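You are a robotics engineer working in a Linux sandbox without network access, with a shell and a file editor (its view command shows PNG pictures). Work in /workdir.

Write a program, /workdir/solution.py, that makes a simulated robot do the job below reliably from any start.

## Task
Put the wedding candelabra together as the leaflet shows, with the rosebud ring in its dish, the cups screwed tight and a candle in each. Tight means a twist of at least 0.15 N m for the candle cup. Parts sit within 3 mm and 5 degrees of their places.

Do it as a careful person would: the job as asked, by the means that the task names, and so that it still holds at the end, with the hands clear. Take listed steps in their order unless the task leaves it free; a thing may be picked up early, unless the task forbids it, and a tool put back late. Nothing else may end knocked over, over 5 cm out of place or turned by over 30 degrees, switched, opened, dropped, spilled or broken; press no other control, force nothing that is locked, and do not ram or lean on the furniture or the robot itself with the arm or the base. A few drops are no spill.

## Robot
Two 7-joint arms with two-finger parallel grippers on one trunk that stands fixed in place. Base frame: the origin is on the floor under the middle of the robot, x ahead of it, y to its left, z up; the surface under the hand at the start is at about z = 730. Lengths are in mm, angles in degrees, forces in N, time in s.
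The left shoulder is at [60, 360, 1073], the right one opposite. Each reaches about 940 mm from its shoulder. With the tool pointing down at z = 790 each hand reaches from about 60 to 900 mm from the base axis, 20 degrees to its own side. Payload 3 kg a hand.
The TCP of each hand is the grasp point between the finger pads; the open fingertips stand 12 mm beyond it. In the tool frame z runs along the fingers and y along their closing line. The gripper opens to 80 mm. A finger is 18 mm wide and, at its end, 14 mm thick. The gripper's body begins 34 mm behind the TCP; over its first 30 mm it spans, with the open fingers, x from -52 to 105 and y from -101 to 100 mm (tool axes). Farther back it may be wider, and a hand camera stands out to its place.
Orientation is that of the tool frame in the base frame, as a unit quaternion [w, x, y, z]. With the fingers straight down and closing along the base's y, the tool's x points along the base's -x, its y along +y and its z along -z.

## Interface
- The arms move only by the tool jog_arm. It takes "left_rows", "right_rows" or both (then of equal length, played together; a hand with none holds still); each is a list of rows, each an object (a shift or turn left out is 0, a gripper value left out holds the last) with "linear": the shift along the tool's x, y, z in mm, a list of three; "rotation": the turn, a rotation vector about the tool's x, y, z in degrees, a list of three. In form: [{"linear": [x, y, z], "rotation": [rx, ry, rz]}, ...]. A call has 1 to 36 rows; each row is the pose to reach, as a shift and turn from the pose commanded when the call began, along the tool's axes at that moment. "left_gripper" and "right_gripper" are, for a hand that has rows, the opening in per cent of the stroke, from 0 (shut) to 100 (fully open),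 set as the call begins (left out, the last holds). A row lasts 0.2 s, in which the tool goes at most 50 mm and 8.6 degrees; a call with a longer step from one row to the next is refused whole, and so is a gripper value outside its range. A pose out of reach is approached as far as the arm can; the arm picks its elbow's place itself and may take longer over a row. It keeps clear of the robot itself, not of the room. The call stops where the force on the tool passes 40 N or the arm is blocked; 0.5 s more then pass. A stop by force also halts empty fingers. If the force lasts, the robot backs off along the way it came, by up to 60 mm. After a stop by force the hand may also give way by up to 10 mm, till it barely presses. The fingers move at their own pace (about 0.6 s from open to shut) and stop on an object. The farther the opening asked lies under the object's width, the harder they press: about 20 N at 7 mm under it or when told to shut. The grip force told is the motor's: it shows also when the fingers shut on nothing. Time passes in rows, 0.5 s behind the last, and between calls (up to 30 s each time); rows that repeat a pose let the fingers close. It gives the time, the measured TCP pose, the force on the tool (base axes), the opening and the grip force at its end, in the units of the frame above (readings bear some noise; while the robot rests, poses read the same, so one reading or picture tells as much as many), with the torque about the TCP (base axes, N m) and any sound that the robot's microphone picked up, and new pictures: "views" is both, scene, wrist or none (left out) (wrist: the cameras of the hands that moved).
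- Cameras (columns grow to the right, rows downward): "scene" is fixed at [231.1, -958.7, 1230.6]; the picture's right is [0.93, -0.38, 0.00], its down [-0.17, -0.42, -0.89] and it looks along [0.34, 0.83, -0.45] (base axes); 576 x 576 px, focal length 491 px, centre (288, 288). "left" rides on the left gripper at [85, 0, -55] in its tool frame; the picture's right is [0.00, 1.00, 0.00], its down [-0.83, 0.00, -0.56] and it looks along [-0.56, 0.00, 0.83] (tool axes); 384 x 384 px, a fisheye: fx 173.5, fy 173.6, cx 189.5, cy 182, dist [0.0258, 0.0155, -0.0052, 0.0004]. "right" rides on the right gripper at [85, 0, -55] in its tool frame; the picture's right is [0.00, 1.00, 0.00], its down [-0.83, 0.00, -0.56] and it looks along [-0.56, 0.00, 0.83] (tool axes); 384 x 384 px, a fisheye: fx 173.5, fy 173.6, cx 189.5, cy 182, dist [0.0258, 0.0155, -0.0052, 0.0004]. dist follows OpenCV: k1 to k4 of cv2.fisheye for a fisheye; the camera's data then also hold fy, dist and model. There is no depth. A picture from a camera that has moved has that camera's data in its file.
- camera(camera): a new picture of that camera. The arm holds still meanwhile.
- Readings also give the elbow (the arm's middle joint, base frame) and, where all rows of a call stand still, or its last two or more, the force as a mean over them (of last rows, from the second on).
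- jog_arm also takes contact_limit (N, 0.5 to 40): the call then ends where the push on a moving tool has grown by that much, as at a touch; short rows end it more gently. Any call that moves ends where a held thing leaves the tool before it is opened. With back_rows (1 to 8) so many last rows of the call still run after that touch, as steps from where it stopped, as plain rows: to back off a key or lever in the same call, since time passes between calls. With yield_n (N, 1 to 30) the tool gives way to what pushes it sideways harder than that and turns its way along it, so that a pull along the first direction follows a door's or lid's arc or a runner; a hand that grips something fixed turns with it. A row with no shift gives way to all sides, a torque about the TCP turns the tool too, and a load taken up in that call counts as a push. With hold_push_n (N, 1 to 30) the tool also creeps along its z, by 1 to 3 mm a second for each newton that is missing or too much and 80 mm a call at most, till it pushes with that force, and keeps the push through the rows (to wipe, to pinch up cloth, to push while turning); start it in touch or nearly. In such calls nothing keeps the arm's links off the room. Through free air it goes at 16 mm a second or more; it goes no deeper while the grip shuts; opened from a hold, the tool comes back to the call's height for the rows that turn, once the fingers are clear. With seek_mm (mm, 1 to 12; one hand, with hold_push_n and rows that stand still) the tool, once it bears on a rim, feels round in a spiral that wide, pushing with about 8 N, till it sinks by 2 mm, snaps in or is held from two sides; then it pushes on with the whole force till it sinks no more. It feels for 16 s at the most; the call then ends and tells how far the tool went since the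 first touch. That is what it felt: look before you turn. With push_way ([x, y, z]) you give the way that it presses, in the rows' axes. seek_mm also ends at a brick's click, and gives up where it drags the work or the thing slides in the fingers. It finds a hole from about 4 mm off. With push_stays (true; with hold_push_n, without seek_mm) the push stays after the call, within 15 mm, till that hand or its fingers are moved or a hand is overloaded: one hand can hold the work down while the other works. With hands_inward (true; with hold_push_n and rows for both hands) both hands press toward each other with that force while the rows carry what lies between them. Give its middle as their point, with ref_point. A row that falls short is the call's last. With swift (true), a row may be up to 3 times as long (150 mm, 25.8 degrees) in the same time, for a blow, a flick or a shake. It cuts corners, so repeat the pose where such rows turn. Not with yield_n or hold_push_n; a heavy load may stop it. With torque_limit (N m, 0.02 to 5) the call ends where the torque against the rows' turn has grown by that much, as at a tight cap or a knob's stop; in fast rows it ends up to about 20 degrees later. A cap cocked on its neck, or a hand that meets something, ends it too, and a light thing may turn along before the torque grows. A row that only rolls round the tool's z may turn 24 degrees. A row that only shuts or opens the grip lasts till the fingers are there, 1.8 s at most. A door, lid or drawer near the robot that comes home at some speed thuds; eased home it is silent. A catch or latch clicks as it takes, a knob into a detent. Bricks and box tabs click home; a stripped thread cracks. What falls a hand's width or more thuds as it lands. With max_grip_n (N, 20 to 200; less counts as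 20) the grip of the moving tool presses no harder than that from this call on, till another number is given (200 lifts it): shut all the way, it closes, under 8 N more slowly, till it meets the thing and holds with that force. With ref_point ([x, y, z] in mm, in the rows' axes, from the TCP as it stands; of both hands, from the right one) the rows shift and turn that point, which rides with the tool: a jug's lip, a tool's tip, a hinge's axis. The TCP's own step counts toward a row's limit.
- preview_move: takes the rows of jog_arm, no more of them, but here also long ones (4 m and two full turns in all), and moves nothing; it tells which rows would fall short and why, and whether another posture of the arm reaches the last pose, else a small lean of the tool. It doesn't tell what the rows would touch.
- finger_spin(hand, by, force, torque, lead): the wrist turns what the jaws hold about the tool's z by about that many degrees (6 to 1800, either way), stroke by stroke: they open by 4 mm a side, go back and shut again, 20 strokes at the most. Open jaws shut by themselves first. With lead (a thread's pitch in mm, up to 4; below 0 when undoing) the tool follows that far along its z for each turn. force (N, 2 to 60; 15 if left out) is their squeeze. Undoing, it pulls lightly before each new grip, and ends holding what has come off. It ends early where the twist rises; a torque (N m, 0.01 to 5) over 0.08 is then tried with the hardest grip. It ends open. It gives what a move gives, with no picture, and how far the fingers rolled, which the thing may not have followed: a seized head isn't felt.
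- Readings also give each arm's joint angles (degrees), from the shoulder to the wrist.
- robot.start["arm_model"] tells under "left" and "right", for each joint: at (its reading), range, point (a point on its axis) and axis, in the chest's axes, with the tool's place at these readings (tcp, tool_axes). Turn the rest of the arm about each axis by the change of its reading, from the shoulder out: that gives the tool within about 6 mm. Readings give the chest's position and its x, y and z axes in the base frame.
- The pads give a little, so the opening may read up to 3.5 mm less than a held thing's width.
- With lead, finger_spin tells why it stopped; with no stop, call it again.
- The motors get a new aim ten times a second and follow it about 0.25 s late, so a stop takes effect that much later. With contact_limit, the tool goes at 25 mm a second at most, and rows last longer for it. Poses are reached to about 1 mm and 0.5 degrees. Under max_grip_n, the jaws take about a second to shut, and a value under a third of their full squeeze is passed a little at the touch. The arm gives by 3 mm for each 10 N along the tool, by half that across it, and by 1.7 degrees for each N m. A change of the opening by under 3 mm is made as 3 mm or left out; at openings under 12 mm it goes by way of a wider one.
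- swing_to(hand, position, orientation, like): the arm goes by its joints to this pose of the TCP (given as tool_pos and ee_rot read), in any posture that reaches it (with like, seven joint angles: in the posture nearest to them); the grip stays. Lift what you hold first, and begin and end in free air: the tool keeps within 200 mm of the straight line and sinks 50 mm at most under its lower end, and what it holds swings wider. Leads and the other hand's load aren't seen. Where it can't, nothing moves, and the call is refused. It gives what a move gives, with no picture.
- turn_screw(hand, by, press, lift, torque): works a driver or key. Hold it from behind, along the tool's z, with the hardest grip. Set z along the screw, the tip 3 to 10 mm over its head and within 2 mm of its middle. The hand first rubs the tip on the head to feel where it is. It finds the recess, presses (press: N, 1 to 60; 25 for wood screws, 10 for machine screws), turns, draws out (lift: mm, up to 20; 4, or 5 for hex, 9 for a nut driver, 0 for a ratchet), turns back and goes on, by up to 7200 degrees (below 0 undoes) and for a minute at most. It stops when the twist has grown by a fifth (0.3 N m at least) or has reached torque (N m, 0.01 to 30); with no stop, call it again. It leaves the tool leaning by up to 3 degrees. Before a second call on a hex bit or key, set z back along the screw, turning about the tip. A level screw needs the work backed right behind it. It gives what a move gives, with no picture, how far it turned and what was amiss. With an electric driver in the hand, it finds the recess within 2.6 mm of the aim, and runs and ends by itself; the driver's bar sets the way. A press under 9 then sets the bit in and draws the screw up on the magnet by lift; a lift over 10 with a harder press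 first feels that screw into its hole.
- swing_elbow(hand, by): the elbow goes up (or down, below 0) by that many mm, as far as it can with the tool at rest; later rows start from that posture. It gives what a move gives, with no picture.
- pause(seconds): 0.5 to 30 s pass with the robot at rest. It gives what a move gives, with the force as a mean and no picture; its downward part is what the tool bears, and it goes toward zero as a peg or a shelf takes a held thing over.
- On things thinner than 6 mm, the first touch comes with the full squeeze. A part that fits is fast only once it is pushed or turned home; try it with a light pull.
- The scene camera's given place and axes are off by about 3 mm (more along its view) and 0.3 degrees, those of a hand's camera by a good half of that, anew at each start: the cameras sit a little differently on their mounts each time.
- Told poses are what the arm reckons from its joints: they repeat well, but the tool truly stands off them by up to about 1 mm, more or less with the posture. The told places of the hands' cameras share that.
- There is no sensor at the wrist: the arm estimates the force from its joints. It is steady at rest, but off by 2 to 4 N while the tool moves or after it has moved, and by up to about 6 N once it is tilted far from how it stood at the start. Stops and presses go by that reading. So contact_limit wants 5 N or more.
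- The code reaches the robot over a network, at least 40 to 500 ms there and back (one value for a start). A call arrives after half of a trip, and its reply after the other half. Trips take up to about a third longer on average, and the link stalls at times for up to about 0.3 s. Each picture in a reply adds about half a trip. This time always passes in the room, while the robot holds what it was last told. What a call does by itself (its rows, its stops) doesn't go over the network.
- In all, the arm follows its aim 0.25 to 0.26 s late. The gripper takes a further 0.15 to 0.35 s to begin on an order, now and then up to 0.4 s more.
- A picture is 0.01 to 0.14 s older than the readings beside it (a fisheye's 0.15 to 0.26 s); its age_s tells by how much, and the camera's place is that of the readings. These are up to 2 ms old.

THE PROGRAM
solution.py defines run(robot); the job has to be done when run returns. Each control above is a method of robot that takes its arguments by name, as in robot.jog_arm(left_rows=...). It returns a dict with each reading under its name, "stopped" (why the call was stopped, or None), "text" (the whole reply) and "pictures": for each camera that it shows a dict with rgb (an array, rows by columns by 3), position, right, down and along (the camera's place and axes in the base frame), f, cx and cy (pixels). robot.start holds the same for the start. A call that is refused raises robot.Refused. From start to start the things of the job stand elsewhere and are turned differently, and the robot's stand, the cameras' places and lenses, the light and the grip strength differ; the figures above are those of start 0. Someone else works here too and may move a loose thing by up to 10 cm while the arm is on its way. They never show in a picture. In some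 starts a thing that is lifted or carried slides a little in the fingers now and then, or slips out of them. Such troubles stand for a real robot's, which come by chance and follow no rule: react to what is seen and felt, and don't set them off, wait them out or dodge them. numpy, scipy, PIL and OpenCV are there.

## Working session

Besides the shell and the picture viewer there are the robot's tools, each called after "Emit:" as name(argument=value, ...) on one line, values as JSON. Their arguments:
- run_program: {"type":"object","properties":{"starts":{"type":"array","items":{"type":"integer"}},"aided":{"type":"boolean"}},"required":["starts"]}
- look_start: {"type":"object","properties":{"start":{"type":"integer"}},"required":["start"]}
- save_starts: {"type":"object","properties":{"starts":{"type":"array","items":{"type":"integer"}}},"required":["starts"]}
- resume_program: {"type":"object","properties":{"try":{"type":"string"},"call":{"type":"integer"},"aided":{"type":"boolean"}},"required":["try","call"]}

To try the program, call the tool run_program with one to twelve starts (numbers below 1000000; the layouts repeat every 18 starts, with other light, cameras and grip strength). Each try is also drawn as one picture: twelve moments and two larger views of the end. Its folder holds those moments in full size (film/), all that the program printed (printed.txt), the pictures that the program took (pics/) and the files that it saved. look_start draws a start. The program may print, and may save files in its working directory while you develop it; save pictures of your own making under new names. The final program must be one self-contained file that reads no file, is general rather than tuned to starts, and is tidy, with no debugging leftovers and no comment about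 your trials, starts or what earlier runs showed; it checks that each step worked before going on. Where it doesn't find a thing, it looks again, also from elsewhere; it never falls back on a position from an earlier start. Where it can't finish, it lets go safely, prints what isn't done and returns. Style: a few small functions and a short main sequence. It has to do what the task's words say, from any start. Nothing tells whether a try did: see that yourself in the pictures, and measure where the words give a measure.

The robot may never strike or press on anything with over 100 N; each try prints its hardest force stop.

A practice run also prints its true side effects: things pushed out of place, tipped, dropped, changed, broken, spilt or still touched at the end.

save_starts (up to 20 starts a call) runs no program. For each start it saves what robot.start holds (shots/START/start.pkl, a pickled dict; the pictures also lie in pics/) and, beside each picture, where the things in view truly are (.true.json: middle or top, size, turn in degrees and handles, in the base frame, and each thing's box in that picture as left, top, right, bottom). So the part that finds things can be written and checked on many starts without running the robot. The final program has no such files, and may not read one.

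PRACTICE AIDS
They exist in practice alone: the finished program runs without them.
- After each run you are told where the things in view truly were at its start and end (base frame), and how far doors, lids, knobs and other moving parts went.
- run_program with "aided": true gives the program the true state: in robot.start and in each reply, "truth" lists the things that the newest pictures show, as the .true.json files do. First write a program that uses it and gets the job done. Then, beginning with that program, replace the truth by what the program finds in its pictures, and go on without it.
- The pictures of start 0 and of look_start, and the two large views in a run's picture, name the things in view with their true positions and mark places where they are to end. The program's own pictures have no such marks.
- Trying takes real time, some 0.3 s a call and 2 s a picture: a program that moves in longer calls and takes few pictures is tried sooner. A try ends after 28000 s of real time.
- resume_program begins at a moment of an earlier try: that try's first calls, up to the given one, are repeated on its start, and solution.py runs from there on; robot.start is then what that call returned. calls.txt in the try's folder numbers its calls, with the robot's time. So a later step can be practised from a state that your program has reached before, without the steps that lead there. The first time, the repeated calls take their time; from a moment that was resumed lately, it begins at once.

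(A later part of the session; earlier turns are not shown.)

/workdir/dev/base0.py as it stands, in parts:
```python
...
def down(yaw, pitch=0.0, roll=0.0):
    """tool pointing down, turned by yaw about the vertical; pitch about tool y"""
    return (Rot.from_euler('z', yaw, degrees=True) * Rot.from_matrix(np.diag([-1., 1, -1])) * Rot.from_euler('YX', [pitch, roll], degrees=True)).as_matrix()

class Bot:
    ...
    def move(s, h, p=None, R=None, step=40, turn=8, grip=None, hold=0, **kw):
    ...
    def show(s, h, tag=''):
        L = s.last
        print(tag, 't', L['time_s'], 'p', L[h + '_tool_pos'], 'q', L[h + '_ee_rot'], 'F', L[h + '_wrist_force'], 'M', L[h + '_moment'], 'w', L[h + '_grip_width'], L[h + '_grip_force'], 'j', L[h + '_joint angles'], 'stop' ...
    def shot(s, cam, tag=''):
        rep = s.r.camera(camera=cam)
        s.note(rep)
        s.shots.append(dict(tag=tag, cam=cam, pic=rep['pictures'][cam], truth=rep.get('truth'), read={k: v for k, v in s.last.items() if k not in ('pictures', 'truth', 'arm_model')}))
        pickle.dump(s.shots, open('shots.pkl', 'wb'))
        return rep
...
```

```bash
cd /workdir; ls -R runs | head -70; head -c 6000 runs/002_start0/printed.txt | tail -c 3500; head -20 runs/002_start0/calls.txt
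```

```text
runs:
002_start0

runs/002_start0:
calls.txt
film
film.png
pics
printed.txt
shots.pkl
solution.py

runs/002_start0/film:
00_0s.png
01_7s.png
02_13s.png
03_20s.png
04_27s.png
05_32s.png
06_37s.png
07_45s.png
08_51s.png
09_57s.png
10_63s.png
11_65s.png

runs/002_start0/pics:
000_left.json
000_left.png
000_right.json
000_right.png
000_scene.json
000_scene.png
001_left.json
001_left.png
005_left.json
005_left.png
007_left.json
007_left.png
011_left.json
011_left.png
013_left.json
013_left.png
015_left.json
015_left.png
018_left.json
018_left.png
021_left.json
021_left.png
024_left.json
024_left.png
027_left.json
027_left.png
030_left.json
030_left.png
033_left.json
033_left.png
037_left.json
037_left.png
041_left.json
041_left.png
046_right.json
046_right.png
048_right.json
048_right.png
051_right.json
051_right.png
054_right.json
054_right.png
058_right.json
top None
foot t 8.2 p [444.9, -95.4, 892.0] q [-0.001, 0.0, 1.0, 0.001] F [0.8, 0.4, 1.5] M [0.07, -0.03, -0.01] w 80.0 0.0 j [49.2, 22.0, 0.6, 117.0, -0.2, 41.1, 50.0] stop None
foot t 9.8 p [444.8, -100.7, 891.2] q [-0.001, 0.216, 0.976, 0.002] F [1.8, -0.1, 0.5] M [0.09, 0.15, -0.03] w 80.0 0.0 j [45.5, 22.7, 4.8, 116.0, -2.9, 41.7, 27.1] stop None
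foot t 11.3 p [441.5, -102.7, 891.5] q [0.0, 0.423, 0.906, -0.001] F [0.4, -0.1, 0.6] M [-0.03, 0.07, -0.01] w 80.0 0.0 j [41.5, 22.7, 9.3, 116.4, -5.2, 41.3, 3.9] stop None
foot t 13.0 p [436.1, -105.8, 891.7] q [0.001, 0.71, 0.704, 0.001] F [1.3, -0.3, 1.3] M [0.06, 0.19, -0.01] w 80.0 0.1 j [35.4, 23.1, 16.2, 116.6, -9.7, 41.4, -32.8] stop None
foottop t 17.7 p [472.5, -109.3, 848.9] q [-0.211, 0.171, 0.962, 0.038] F [2.1, 0.2, 0.5] M [-0.02, 0.16, -0.07] w 80.0 0.0 j [38.6, 42.5, 8.9, 87.5, 4.9, 72.9, 23.8] stop None
foottop t 19.7 p [453.2, -132.5, 847.7] q [-0.184, 0.524, 0.824, 0.114] F [1.9, 0.0, 1.6] M [-0.05, 0.1, -0.01] w 80.0 0.1 j [43.6, 45.3, 12.1, 82.6, -13.2, 78.1, -5.3] stop None
cup t 23.8 p [589.0, -32.3, 796.9] q [0.0, 0.002, 1.0, -0.002] F [1.6, -1.0, 2.6] M [0.04, 0.13, -0.02] w 80.0 0.1 j [34.7, 41.1, 1.9, 101.1, -1.8, 37.7, 37.5] stop None
cup t 27.3 p [573.5, -43.0, 796.7] q [0.0, 0.81, 0.587, 0.001] F [0.7, -1.2, 1.6] M [0.19, 0.04, 0.0] w 80.0 0.1 j [17.5, 43.2, 22.2, 101.7, -24.1, 39.7, -55.0] stop None
dish t 32.2 p [634.3, 91.4, 812.8] q [-0.003, -0.001, 1.0, 0.0] F [1.2, -1.3, -0.2] M [0.18, 0.12, 0.01] w 80.0 0.1 j [20.7, 36.1, 4.5, 107.5, -4.2, 36.9, 27.8] stop None
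sleeve t 35.5 p [798.4, 176.8, 831.5] q [0.001, 0.26, 0.966, 0.002] F [2.1, 0.0, 2.3] M [0.08, 0.17, 0.05] w 80.0 0.0 j [9.0, 55.9, 7.6, 68.2, -7.9, 56.3, -12.5] stop None
bar t 47.1 p [621.4, -408.3, 834.8] q [-0.002, 0.0, 1.0, 0.0] F [-0.2, 0.4, -1.4] M [0.0, -0.03, 0.13] w 80.0 0.1 j [-3.5, 24.4, -1.4, 124.2, 1.0, 31.6, -5.6] stop None
bar t 50.0 p [631.3, -419.6, 835.5] q [0.002, -0.684, 0.729, 0.0] F [-0.7, 2.4, -0.7] M [-0.36, -0.1, 0.02] w 80.0 0.1 j [-20.9, 26.4, 14.5, 122.0, -11.4, 32.7, -84.7] stop None
barend t 51.3 p [555.4, -389.3, 798.5] q [-0.001, -0.679, 0.734, 0.0] F [2.0, 1.4, -2.4] M [-0.08, 0.25, 0.18] w 80.0 0.1 j [-18.4, 22.7, 13.0, 136.9, -14.1, 21.5, -78.8] stop None
pan t 55.4 p [578.1, -511.4, 779.9] q [0.0, 0.002, 1.0, 0.0] F [1.2, 1.7, -2.6] M [-0.14, 0.19, 0.02] w 80.0 0.1 j [-13.9, 29.2, -2.1, 127.9, 2.7, 23.0, -18.0] stop None
cup t 59.6 p [670.5, -477.7, 788.7] q [0.001, -0.314, 0.949, -0.001] F [0.3, 1.4, -2.5] M [-0.02, 0.04, -0.01] w 80.0 0.1 j [-15.3, 37.3, 4.4, 110.2, -5.1, 32.4, -44.2] stop None
candles t 63.2 p [688.9, -269.6, 904.8] q [-0.001, -0.001, 1.0, -0.002] F [-1.6, 1.2, -3.6] M [-0.09, -0.27, 0.05] w 80.0 0.1 j [3.0, 26.5, 5.7, 107.6, -3.7, 46.2, 10.5] stop None
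time_s: 65.4
left_tool_pos: [500.5, 300.6, 997.1]
left_ee_rot: [-0.003, 0.001, 1.0, -0.002]
left_wrist_force: [1.7, -0.3, 1.0]
left_moment: [0.14, 0.1, -0.07]
left_grip_width: 80.0
left_grip_force: 0.1
left_joint angles: [10.2, -11.8, -2.5, 143.7, -0.4, 48.4, 7.9]
left_elbow: [76.0, 361.0, 1399.0]
right_tool_pos: [499.0, -399.3, 998.9]
right_ee_rot: [0.002, 0.002, 1.0, 0.003]
right_wrist_force: [1.4, 2.6, -3.0]
right_moment: [-0.13, 0.24, -0.03]
right_grip_width: 80.0
right_grip_force: 0.0
right_joint angles: [-5.6, -12.8, 0.4, 144.5, 0.5, 48.2, -5.3]
right_elbow: [70.0, -359.9, 1398.9]
right joints allow a turn about the tool's z of: [130.0, -210.0]
chest position: [0.3, 0.2, 1072.9]
chest1 0.1 s camera
2 1.5 s jog_arm
3 3.0 s jog_arm
4 3.8 s jog_arm
5 3.9 s camera
6 4.7 s jog_arm
7 4.8 s camera
8 6.6 s jog_arm
9 8.2 s jog_arm
10 8.3 s camera
11 9.8 s jog_arm
12 9.9 s camera
13 11.3 s jog_arm
14 11.4 s camera
15 13.0 s jog_arm
16 13.1 s camera
17 16.1 s jog_arm
18 17.7 s jog_arm
19 17.8 s camera
20 19.7 s jog_arm
```

```bash
cd /workdir; head -c 2700 runs/002_start0/printed.txt | tail -c 1500; cat > dev/vis.py <<'E'
import numpy as np, cv2, pickle, glob, json
def project(pic, P):
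    P=np.asarray(P,float)-pic['position']
    x,y,z=P@pic['right'],P@pic['down'],P@pic['along']
    if pic.get('model')=='fisheye':
        r=np.hypot(x,y); th=np.arctan2(r,z); k=pic['dist']; t2=th*th
        s=th*(1+t2*(k[0]+t2*(k[1]+t2*(k[2]+t2*k[3]))))/np.maximum(r,1e-9)
        return np.stack([pic['cx']+pic['f']*x*s,pic['cy']+pic['fy']*y*s],-1)
    return np.stack([pic['cx']+pic['f']*x/z,pic['cy']+pic['f']*y/z],-1)
def ortho(pic, c, ex, ey, w, h, res):
    u=(np.arange(int(w/res))+.5)*res-w/2; v=(np.arange(int(h/res))+.5)*res-h/2
    P=np.array(c,float)+u[None,:,None]*np.array(ex,float)+v[:,None,None]*np.array(ey,float)
    m=project(pic,P).astype(np.float32)
    return cv2.remap(pic['rgb'],m[...,0],m[...,1],cv2.INTER_CUBIC)
def facing(pic,c,size,n=600,up=(0,0,1)):
    d=np.array(c,float)-pic['position']; d/=np.linalg.norm(d)
    ex=np.cross(d,up); ex/=np.linalg.norm(ex); ey=np.cross(d,ex)
    return ortho(pic,c,ex,ey,size,size,size/n)[:n,:n]
def bright(im,g=1.0):
    return np.clip(255*(im/255.)**g*1.3,0,255).astype(np.uint8)
def save(name,im): cv2.imwrite('/workdir/tmp/'+name,np.ascontiguousarray(im[...,::-1]))
def grid(ims,n):
    H=max(i.shape[0] for i in ims);W=max(i.shape[1] for i in ims)
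    ims=[np.pad(i,((0,H-i.shape[0]),(0,W-i.shape[1]),(0,0))) for i in ims]
    ims=ims+[ims[0]*0]*(-len(ims)%n)
    return np.vstack([np.hstack(ims[i:i+n]) for i in range(0,len(ims),n)])
E
python3 - <<'E'
import sys; sys.path.insert(0,'dev')
from vis import *
S=pickle.load(open('runs/002_start0/shots.pkl','rb'))
print([s['tag'] for s in S])
T=dict(foot=[436,-96,815],foottop=[436,-96,830])
ims=[bright(facing(s['pic'],T[s['tag']],80,500),.8) for s in S if s['tag'] in T]
save('a.png',grid(ims,3))
tg=[[577,-32,744],[577,-32,744],[634,91,738],[793,179,757],[740,-102,742],[632,-409,745],[632,-409,745],[554,-404,745],[561,-512,736],[657,-488,744],[699,-269,793]]
sz=[60,60,130,80,110,200,200,60,70,60,220]
ims=[bright(facing(s['pic'],t,z,450),.8) for s,t,z in zip(S[9:],tg,sz)]
save('b.png',grid(ims,4))
save('c.png',np.hstack([cv2.resize(s['pic']['rgb'][::-1,::-1],None,fx=2.5,fy=2.5,interpolation=cv2.INTER_CUBIC) for s in S[1:3]]))
E
```

```text
.0], 'size': [21.0, 21.0, 110.0], 'yaw': -94.0, 'tilt': 0, 'foot_top_z': [738.0, 848.0]}, {'name': 'drip pan', 'centre': [561.0, -512.0, 736.0], 'size': [50.0, 50.0, 12.0], 'yaw': 44.0, 'tilt': 0, 'foot_top_z': [730.0, 742.0]}, {'name': 'taper candle', 'centre': [695.0, -334.0, 793.0], 'size': [21.0, 21.0, 110.0], 'yaw': -94.0, 'tilt': 0, 'foot_top_z': [738.0, 848.0]}, {'name': 'candle cup', 'centre': [436.0, -304.0, 744.0], 'size': [29.0, 29.0, 36.0], 'yaw': 159.0, 'tilt': 90, 'foot_top_z': [730.0, 759.0]}, {'name': 'candle cup', 'centre': [657.0, -488.0, 744.0], 'size': [29.0, 29.0, 36.0], 'yaw': 37.0, 'tilt': 90, 'foot_top_z': [730.0, 759.0]}, {'name': 'candle cup', 'centre': [577.0, -32.0, 744.0], 'size': [29.0, 29.0, 36.0], 'yaw': -108.0, 'tilt': 90, 'foot_top_z': [730.0, 759.0]}, {'name': 'leaflet', 'centre': [911.0, -103.0, 863.0],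 'size': [420.0, 193.0, 265.0], 'yaw': -89.0, 'tilt': 0, 'foot_top_z': [730.0, 995.0]}, {'name': 'candle rack', 'centre': [699.0, -269.0, 747.0], 'size': [190.0, 60.0, 34.0], 'yaw': -94.0, 'tilt': 0, 'foot_top_z': [730.0, 764.0]}]
dict_keys(['stopped', 'text', 'taken', 'truth', 'pictures'])
taken
 t 3.0 p [714.9, -91.1, 997.4] q [0.0, 0.0, 1.0, 0.0] F [-0.2, 0.3, 1.3] M [0.08, -0.01, -0.12] w 80.0 0.1 j [35.4, 63.6, -2.9, 29.0, 2.6, 87.3, 34.0] stop None
foot t 8.2 p [444.9, -95.4, 892.0] q [-0.001, 0.0, 1.0, 0.001] F [0.8, 0.4, 1.5] M [0.07, -0.03, -0.01] w 80.0 0.0 j [49.2, 22.0, 0.6, 117.0, -0.2, 41.1, 50.0] stop None
foot t 9.8 p [444.8, ['first', 'leaflet', 'leaflet', 'foot', 'foot', 'foot', 'foot', 'foottop', 'foottop', 'cup', 'cup', 'dish', 'sleeve', 'ring', 'bar', 'bar', 'barend', 'pan', 'cup', 'candles']
```

View /workdir/tmp/a.png

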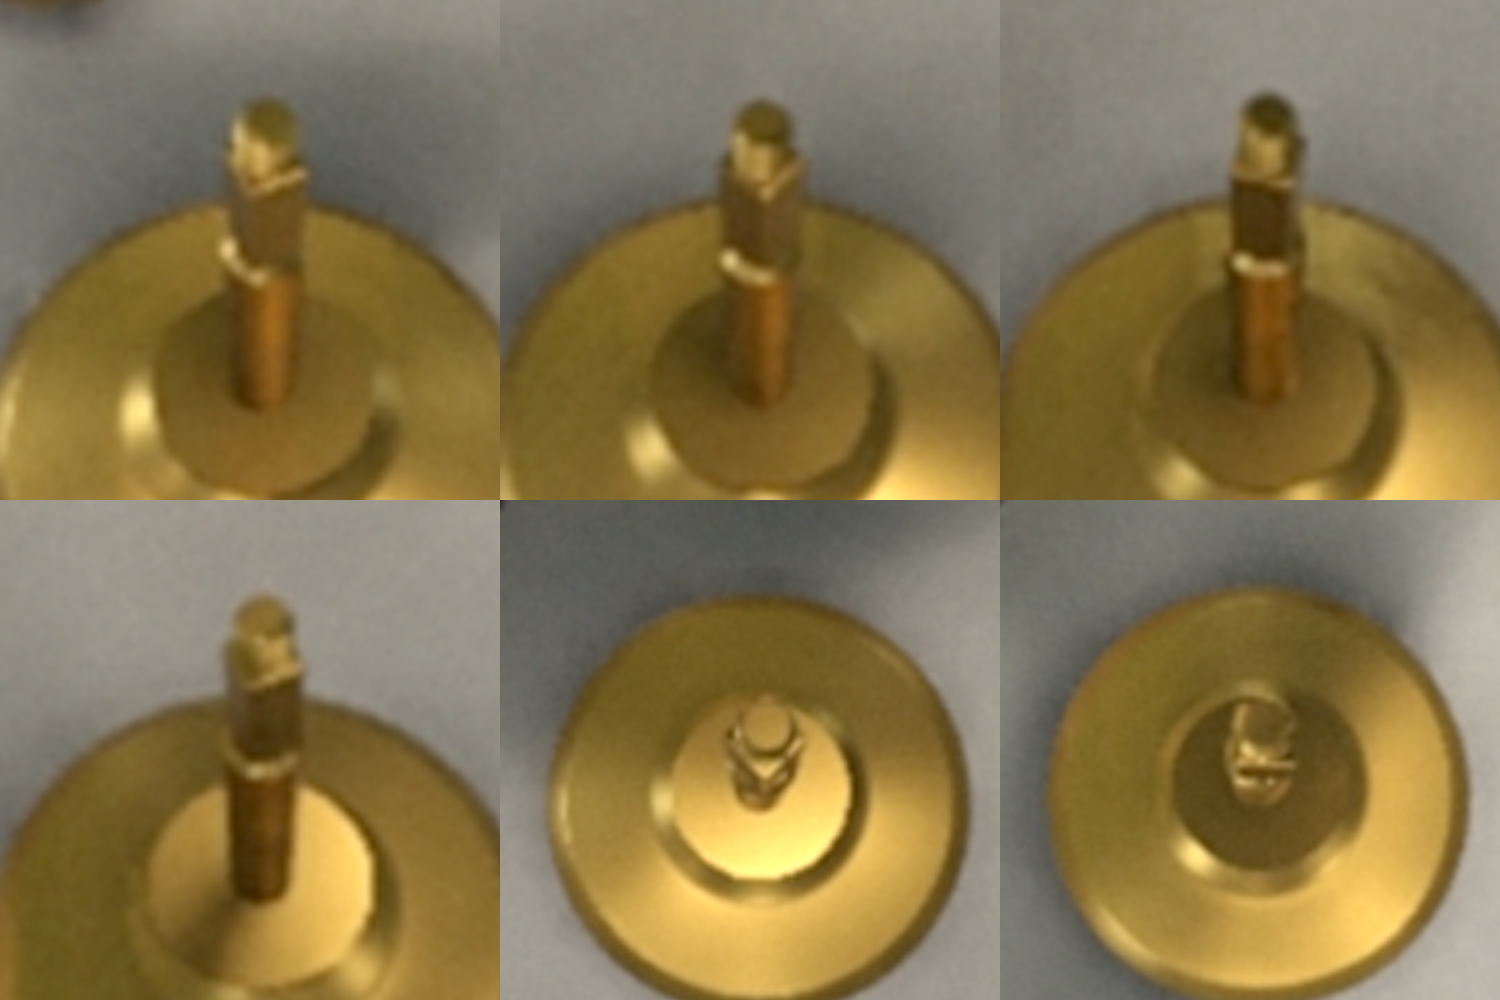

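View /workdir/tmp/b.png

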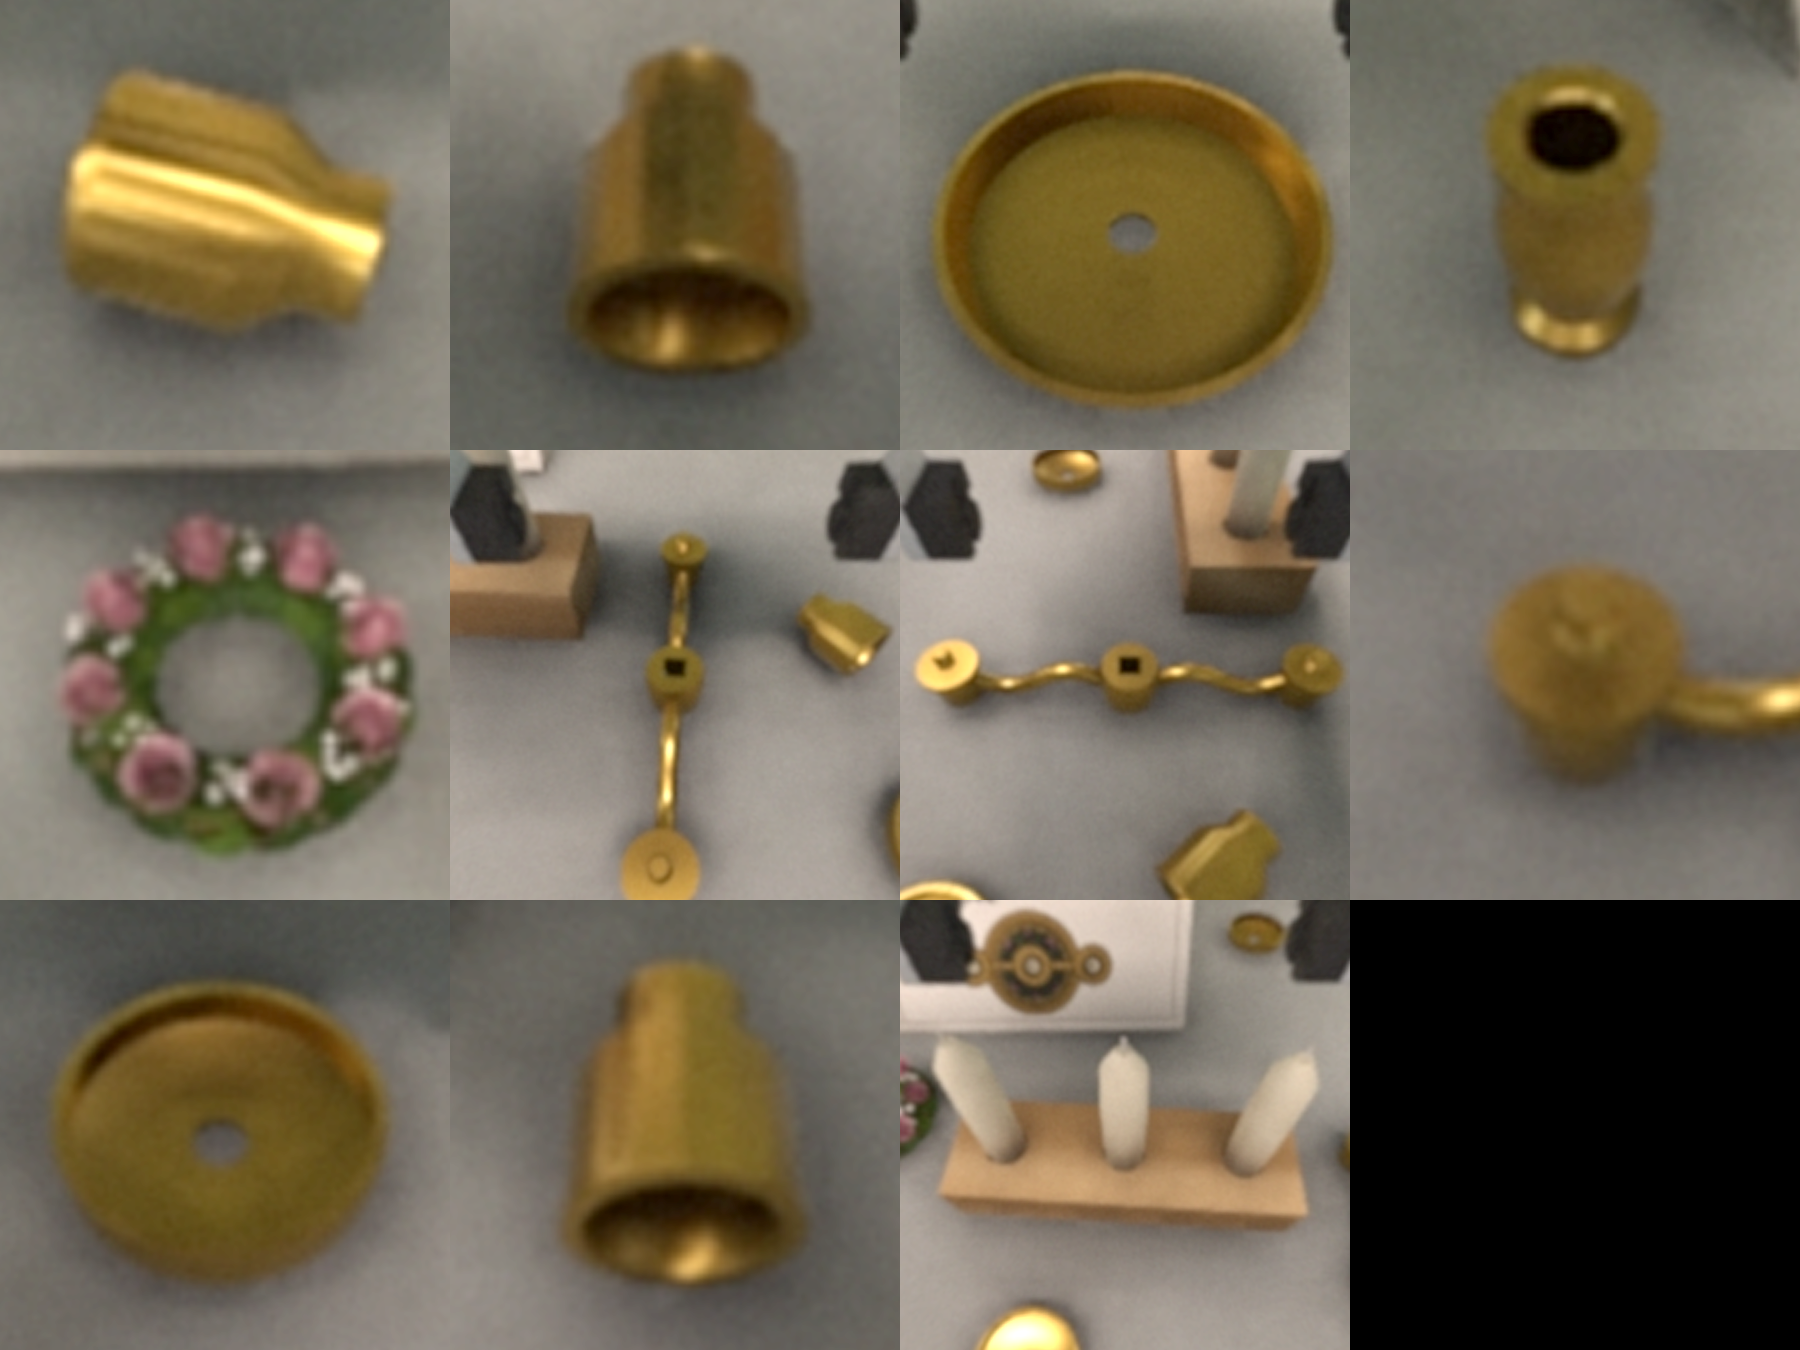

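View /workdir/tmp/c.png

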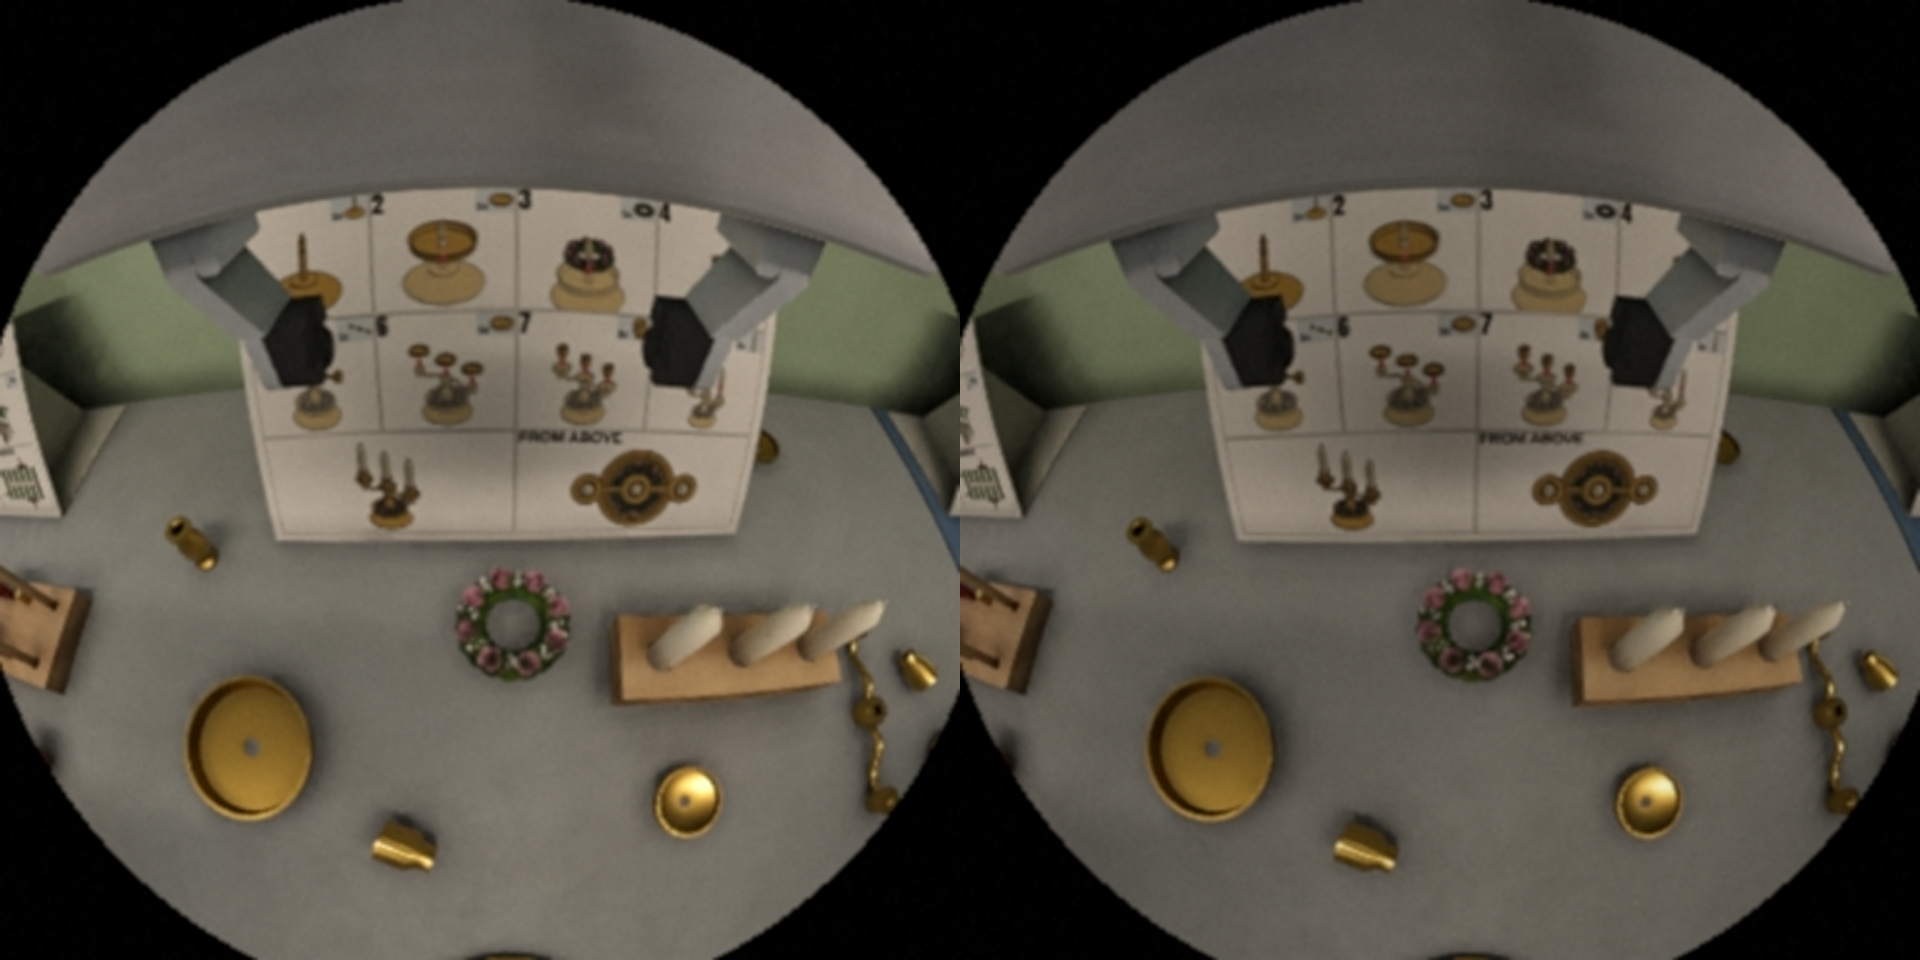

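```bash
cd /workdir; cat > dev/e2.py <<'E'
def run(robot):
    b = Bot(robot)
    b.move('left', [450, 200, 1000], down(0))
    b.move('right', [400, -400, 1000], down(60, -30))
    b.show('right')
    # side views of the foot: camera level with the rod
    for yaw, z, d in ((70, 830, 130), (25+90, 830, 130), (90, 790, 170), (90, 770, 170)):
        R = down(yaw, -35)
        cam = np.array([436, -96, z]) - d * np.array([np.cos(np.radians(yaw)), np.sin(np.radians(yaw)), 0])
        p = cam - R @ np.array([85., 0, -55])
        if z < 800: 
            R = down(yaw, -30); cam[2] = z + 20; p = cam - R @ np.array([85., 0, -55])
        b.move('right', p, R); b.show('right'); b.shot('right', 'footside')
    b.move('right', [400, -300, 950], down(90, -50))
    # look at the left hand
    b.move('right', [450, -150, 1030], down(90, -56)); b.show('right')
    b.move('left', [450, 120, 950], down(0)); b.show('left')
    b.shot('right', 'hand')
    b.move('left', [450, 60, 950], down(-90)); b.show('left')
    b.shot('right', 'hand')
    b.move('left', [450, 60, 950], down(-135)); b.show('left')
    b.shot('right', 'hand')
    b.move('left', [450, 60, 950], down(0), grip=20); b.show('left')
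    b.move('left', [450, 60, 950], down(90)); b.show('left')
    b.shot('right', 'hand')
    b.shot('scene', 'hand')
    print(b.last['text'])
E
cat dev/base0.py dev/e2.py > solution.py; python3 -c "
import sys; sys.path.insert(0,'dev')
from base0 import *
print(down(0,-30))"
```

```text
[[-0.8660254  0.         0.5      ]
 [ 0.         1.         0.       ]
 [-0.5        0.        -0.8660254]]
```

Emit:
run_program(starts=[0], aided=true)

```text
start 0: the program ran to its end; ended at 34 s after 22 calls; force stops 0; side effects: none; picture: runs/003_start0/film.png
truly, at the start (base frame, mm): candelabra foot middle [436.0, -96.0, 789.0], turned -65.0 degrees; flower dish middle [634.0, 91.0, 738.0], turned -15.0 degrees; rosebud ring middle [740.0, -102.0, 742.0], turned 15.0 degrees; column sleeve middle [793.0, 179.0, 757.0], turned 163.0 degrees; candelabra arm bar middle [632.0, -409.0, 745.0], turned -4.0 degrees; drip pan middle [598.0, -222.0, 736.0], turned 60.0 degrees; taper candle middle [704.0, -204.0, 793.0], turned -94.0 degrees; drip pan middle [930.0, -388.0, 736.0], turned 155.0 degrees; taper candle middle [699.0, -269.0, 793.0], turned -94.0 degrees; drip pan middle [561.0, -512.0, 736.0], turned 44.0 degrees; taper candle middle [695.0, -334.0, 793.0], turned -94.0 degrees; candle cup middle [436.0, -304.0, 744.0], turned 159.0 degrees; candle cup middle [657.0, -488.0, 744.0], turned 37.0 degrees; candle cup middle [577.0, -32.0, 744.0], turned -108.0 degrees; leaflet middle [911.0, -103.0, 863.0], turned -89.0 degrees; candle rack middle [699.0, -269.0, 747.0], turned -94.0 degrees
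truly, at the end (base frame, mm): candelabra foot middle [436.0, -96.0, 789.0], turned -65.0 degrees; flower dish middle [634.0, 91.0, 738.0], turned -15.0 degrees; rosebud ring middle [740.0, -102.0, 742.0], turned 15.0 degrees; column sleeve middle [793.0, 179.0, 757.0], turned 163.0 degrees; candelabra arm bar middle [632.0, -409.0, 745.0], turned -4.0 degrees; drip pan middle [598.0, -222.0, 736.0], turned 60.0 degrees; taper candle middle [704.0, -204.0, 793.0], turned -94.0 degrees; drip pan middle [930.0, -388.0, 736.0], turned 155.0 degrees; taper candle middle [699.0, -269.0, 793.0], turned -94.0 degrees; drip pan middle [561.0, -512.0, 736.0], turned 44.0 degrees; taper candle middle [695.0, -334.0, 793.0], turned -94.0 degrees; candle cup middle [436.0, -304.0, 744.0], turned 159.0 degrees; candle cup middle [657.0, -488.0, 744.0], turned 37.0 degrees; candle cup middle [577.0, -32.0, 744.0], turned -108.0 degrees; yellow potted plant middle [560.0, 324.0, 766.0], turned -90.0 degrees; canopy pole middle [655.0, 340.0, 813.0], turned -90.0 degrees
23.9, 832.6] q [0.243, -0.544, 0.785, 0.173] F [-1.6, 1.6, -1.8] M [0.14, -0.05, -0.04] w 80.0 0.1 j [133.9, -45.0, -104.8, 156.8, 46.2, -21.1, -102.3] stop None
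 t 9.9 p [448.1, -122.7, 834.8] q [-0.163, 0.806, -0.511, -0.252] F [-2.4, 0.9, -1.5] M [0.1, -0.2, 0.09] w 80.0 0.0 j [141.5, -28.3, -121.1, 144.0, 24.2, 27.0, -119.4] stop None
 t 11.5 p [435.4, -164.7, 804.5] q [0.179, -0.682, 0.685, 0.183] F [-2.7, 3.3, -1.8] M [-0.1, -0.18, -0.1] w 80.0 0.0 j [137.7, -30.9, -118.3, 153.8, 35.3, 3.4, -111.0] stop None
 t 12.4 p [436.5, -164.4, 784.7] q [-0.188, 0.683, -0.682, -0.182] F [-3.2, 2.1, -0.8] M [-0.03, -0.24, -0.17] w 80.0 0.1 j [140.0, -36.1, -121.7, 152.9, 33.6, -0.8, -112.9] stop None
 t 16.3 p [450.5, -150.9, 1031.4] q [0.334, -0.622, 0.624, 0.335] F [-2.7, 1.4, -0.7] M [0.16, -0.23, -0.03] w 80.0 0.1 j [77.8, -36.9, -62.8, 154.0, 41.2, 33.6, -107.4] stop None
 t 18.3 p [450.0, 121.2, 949.7] q [-0.001, 0.0, 1.0, 0.001] F [1.6, -0.5, 1.3] M [0.09, 0.13, -0.1] w 80.0 0.0 j [33.7, -4.6, -2.2, 144.0, -0.3, 40.8, 31.7] stop None
 t 21.4 p [449.6, 60.9, 950.6] q [-0.001, 0.707, 0.707, 0.001] F [1.0, 0.6, 1.5] M [0.0, 0.02, 0.12] w 80.0 0.1 j [37.3, 0.5, 0.3, 137.6, 0.0, 42.0, -52.4] stop None
 t 24.1 p [449.6, 58.8, 950.2] q [0.001, 0.923, 0.384, -0.002] F [2.6, -0.7, 2.5] M [0.18, 0.27, 0.01] w 80.0 0.0 j [36.4, 0.8, 1.3, 137.3, 0.4, 41.9, -97.5] stop None
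 t 28.2 p [450.3, 59.9, 949.4] q [0.002, 0.0, 1.0, -0.001] F [1.3, -0.2, 1.8] M [0.13, -0.02, 0.14] w 19.8 0.1 j [35.4, 0.7, 2.1, 137.6, -0.1, 41.5, 37.6] stop None
 t 33.5 p [449.6, 60.1, 950.0] q [0.001, 0.707, -0.707, 0.001] F [1.5, 0.8, 0.2] M [-0.05, 0.06, -0.08] w 19.8 0.0 j [124.9, 40.7, -90.3, 133.9, 50.2, 58.4, 92.5] stop None
time_s: 33.5
left_tool_pos: [449.6, 60.1, 950.0]
left_ee_rot: [0.001, 0.707, -0.707, 0.001]
left_wrist_force: [1.5, 0.8, 0.2]
left_moment: [-0.05, 0.06, -0.08]
left_grip_width: 19.8
left_grip_force: 0.0
left_joint angles: [124.9, 40.7, -90.3, 133.9, 50.2, 58.4, 92.5]
left_elbow: [10.0, 144.2, 1312.9]
right_tool_pos: [450.4, -150.8, 1031.3]
right_ee_rot: [0.334, -0.623, 0.624, 0.335]
right_wrist_force: [-4.4, -0.5, -0.2]
right_moment: [0.15, -0.17, -0.28]
right_grip_width: 80.0
right_grip_force: 0.0
right_joint angles: [77.8, -36.9, -62.7, 154.1, 41.2, 33.6, -107.4]
right_elbow: [98.0, -531.1, 1348.1]
left joints allow a turn about the tool's z of: [330.0, -30.0]
chest position: [0.1, 0.2, 1072.9]
chest axes: [[1.0, 0.0, 0.0], [0.0, 1.0, -0.0001], [0.0, 0.0001, 1.0]]
```

```bash
cd /workdir; cat >> dev/vis.py <<'E'
def ruled(im,size,off=(0,0),step=5,lab=10):
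    im=im.copy(); n=im.shape[0]; k=n/size
    for v in np.arange(-200,1300,step):
        x=int((v-off[0]+size/2)*k); y=int((off[1]-v+size/2)*k)
        L=14 if v%lab==0 else 6
        if 0<=x<n:
            cv2.line(im,(x,0),(x,L),(255,0,0))
            if v%lab==0: cv2.putText(im,str(v),(x-8,28),0,.4,(255,0,0))
        if 0<=y<n:
            cv2.line(im,(0,y),(L,y),(255,0,0))
            if v%lab==0: cv2.putText(im,str(v),(16,y+4),0,.4,(255,0,0))
    for u in np.arange(-200,1300,lab):
        for v in np.arange(-200,1300,lab):
            x=int((u-off[0]+size/2)*k); y=int((off[1]-v+size/2)*k)
            if 0<=x<n and 0<=y<n: cv2.circle(im,(x,y),1,(255,0,255),-1)
    return im
def side(pic,c,size,n=700,off=None,**kw):
    d=np.array(c,float)-pic['position']; d[2]=0; d/=np.linalg.norm(d)
    im=ortho(pic,c,np.cross(d,[0,0,1]),[0,0,-1],size,size,size/n)[:n,:n]
    return ruled(bright(im,.8),size,(0,c[2]-730) if off is None else off,**kw)
E
python3 - <<'E'
import sys; sys.path.insert(0,'dev')
from vis import *
S=pickle.load(open('runs/003_start0/shots.pkl','rb'))
save('a.png',grid([side(S[0]['pic'],[436,-96,825],70),side(S[1]['pic'],[436,-96,825],70),side(S[2]['pic'],[436,-96,790],150),side(S[3]['pic'],[436,-96,790],150)],2))
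ims=[]
for s in S[4:8]:
    p=s['read']['left_tool_pos']; 
    ims.append(side(s['pic'],np.array(p)+[0,0,70],280,off=(0,70),step=10,lab=20))
save('b.png',grid(ims,2))
E
```

```text
(no output)
```

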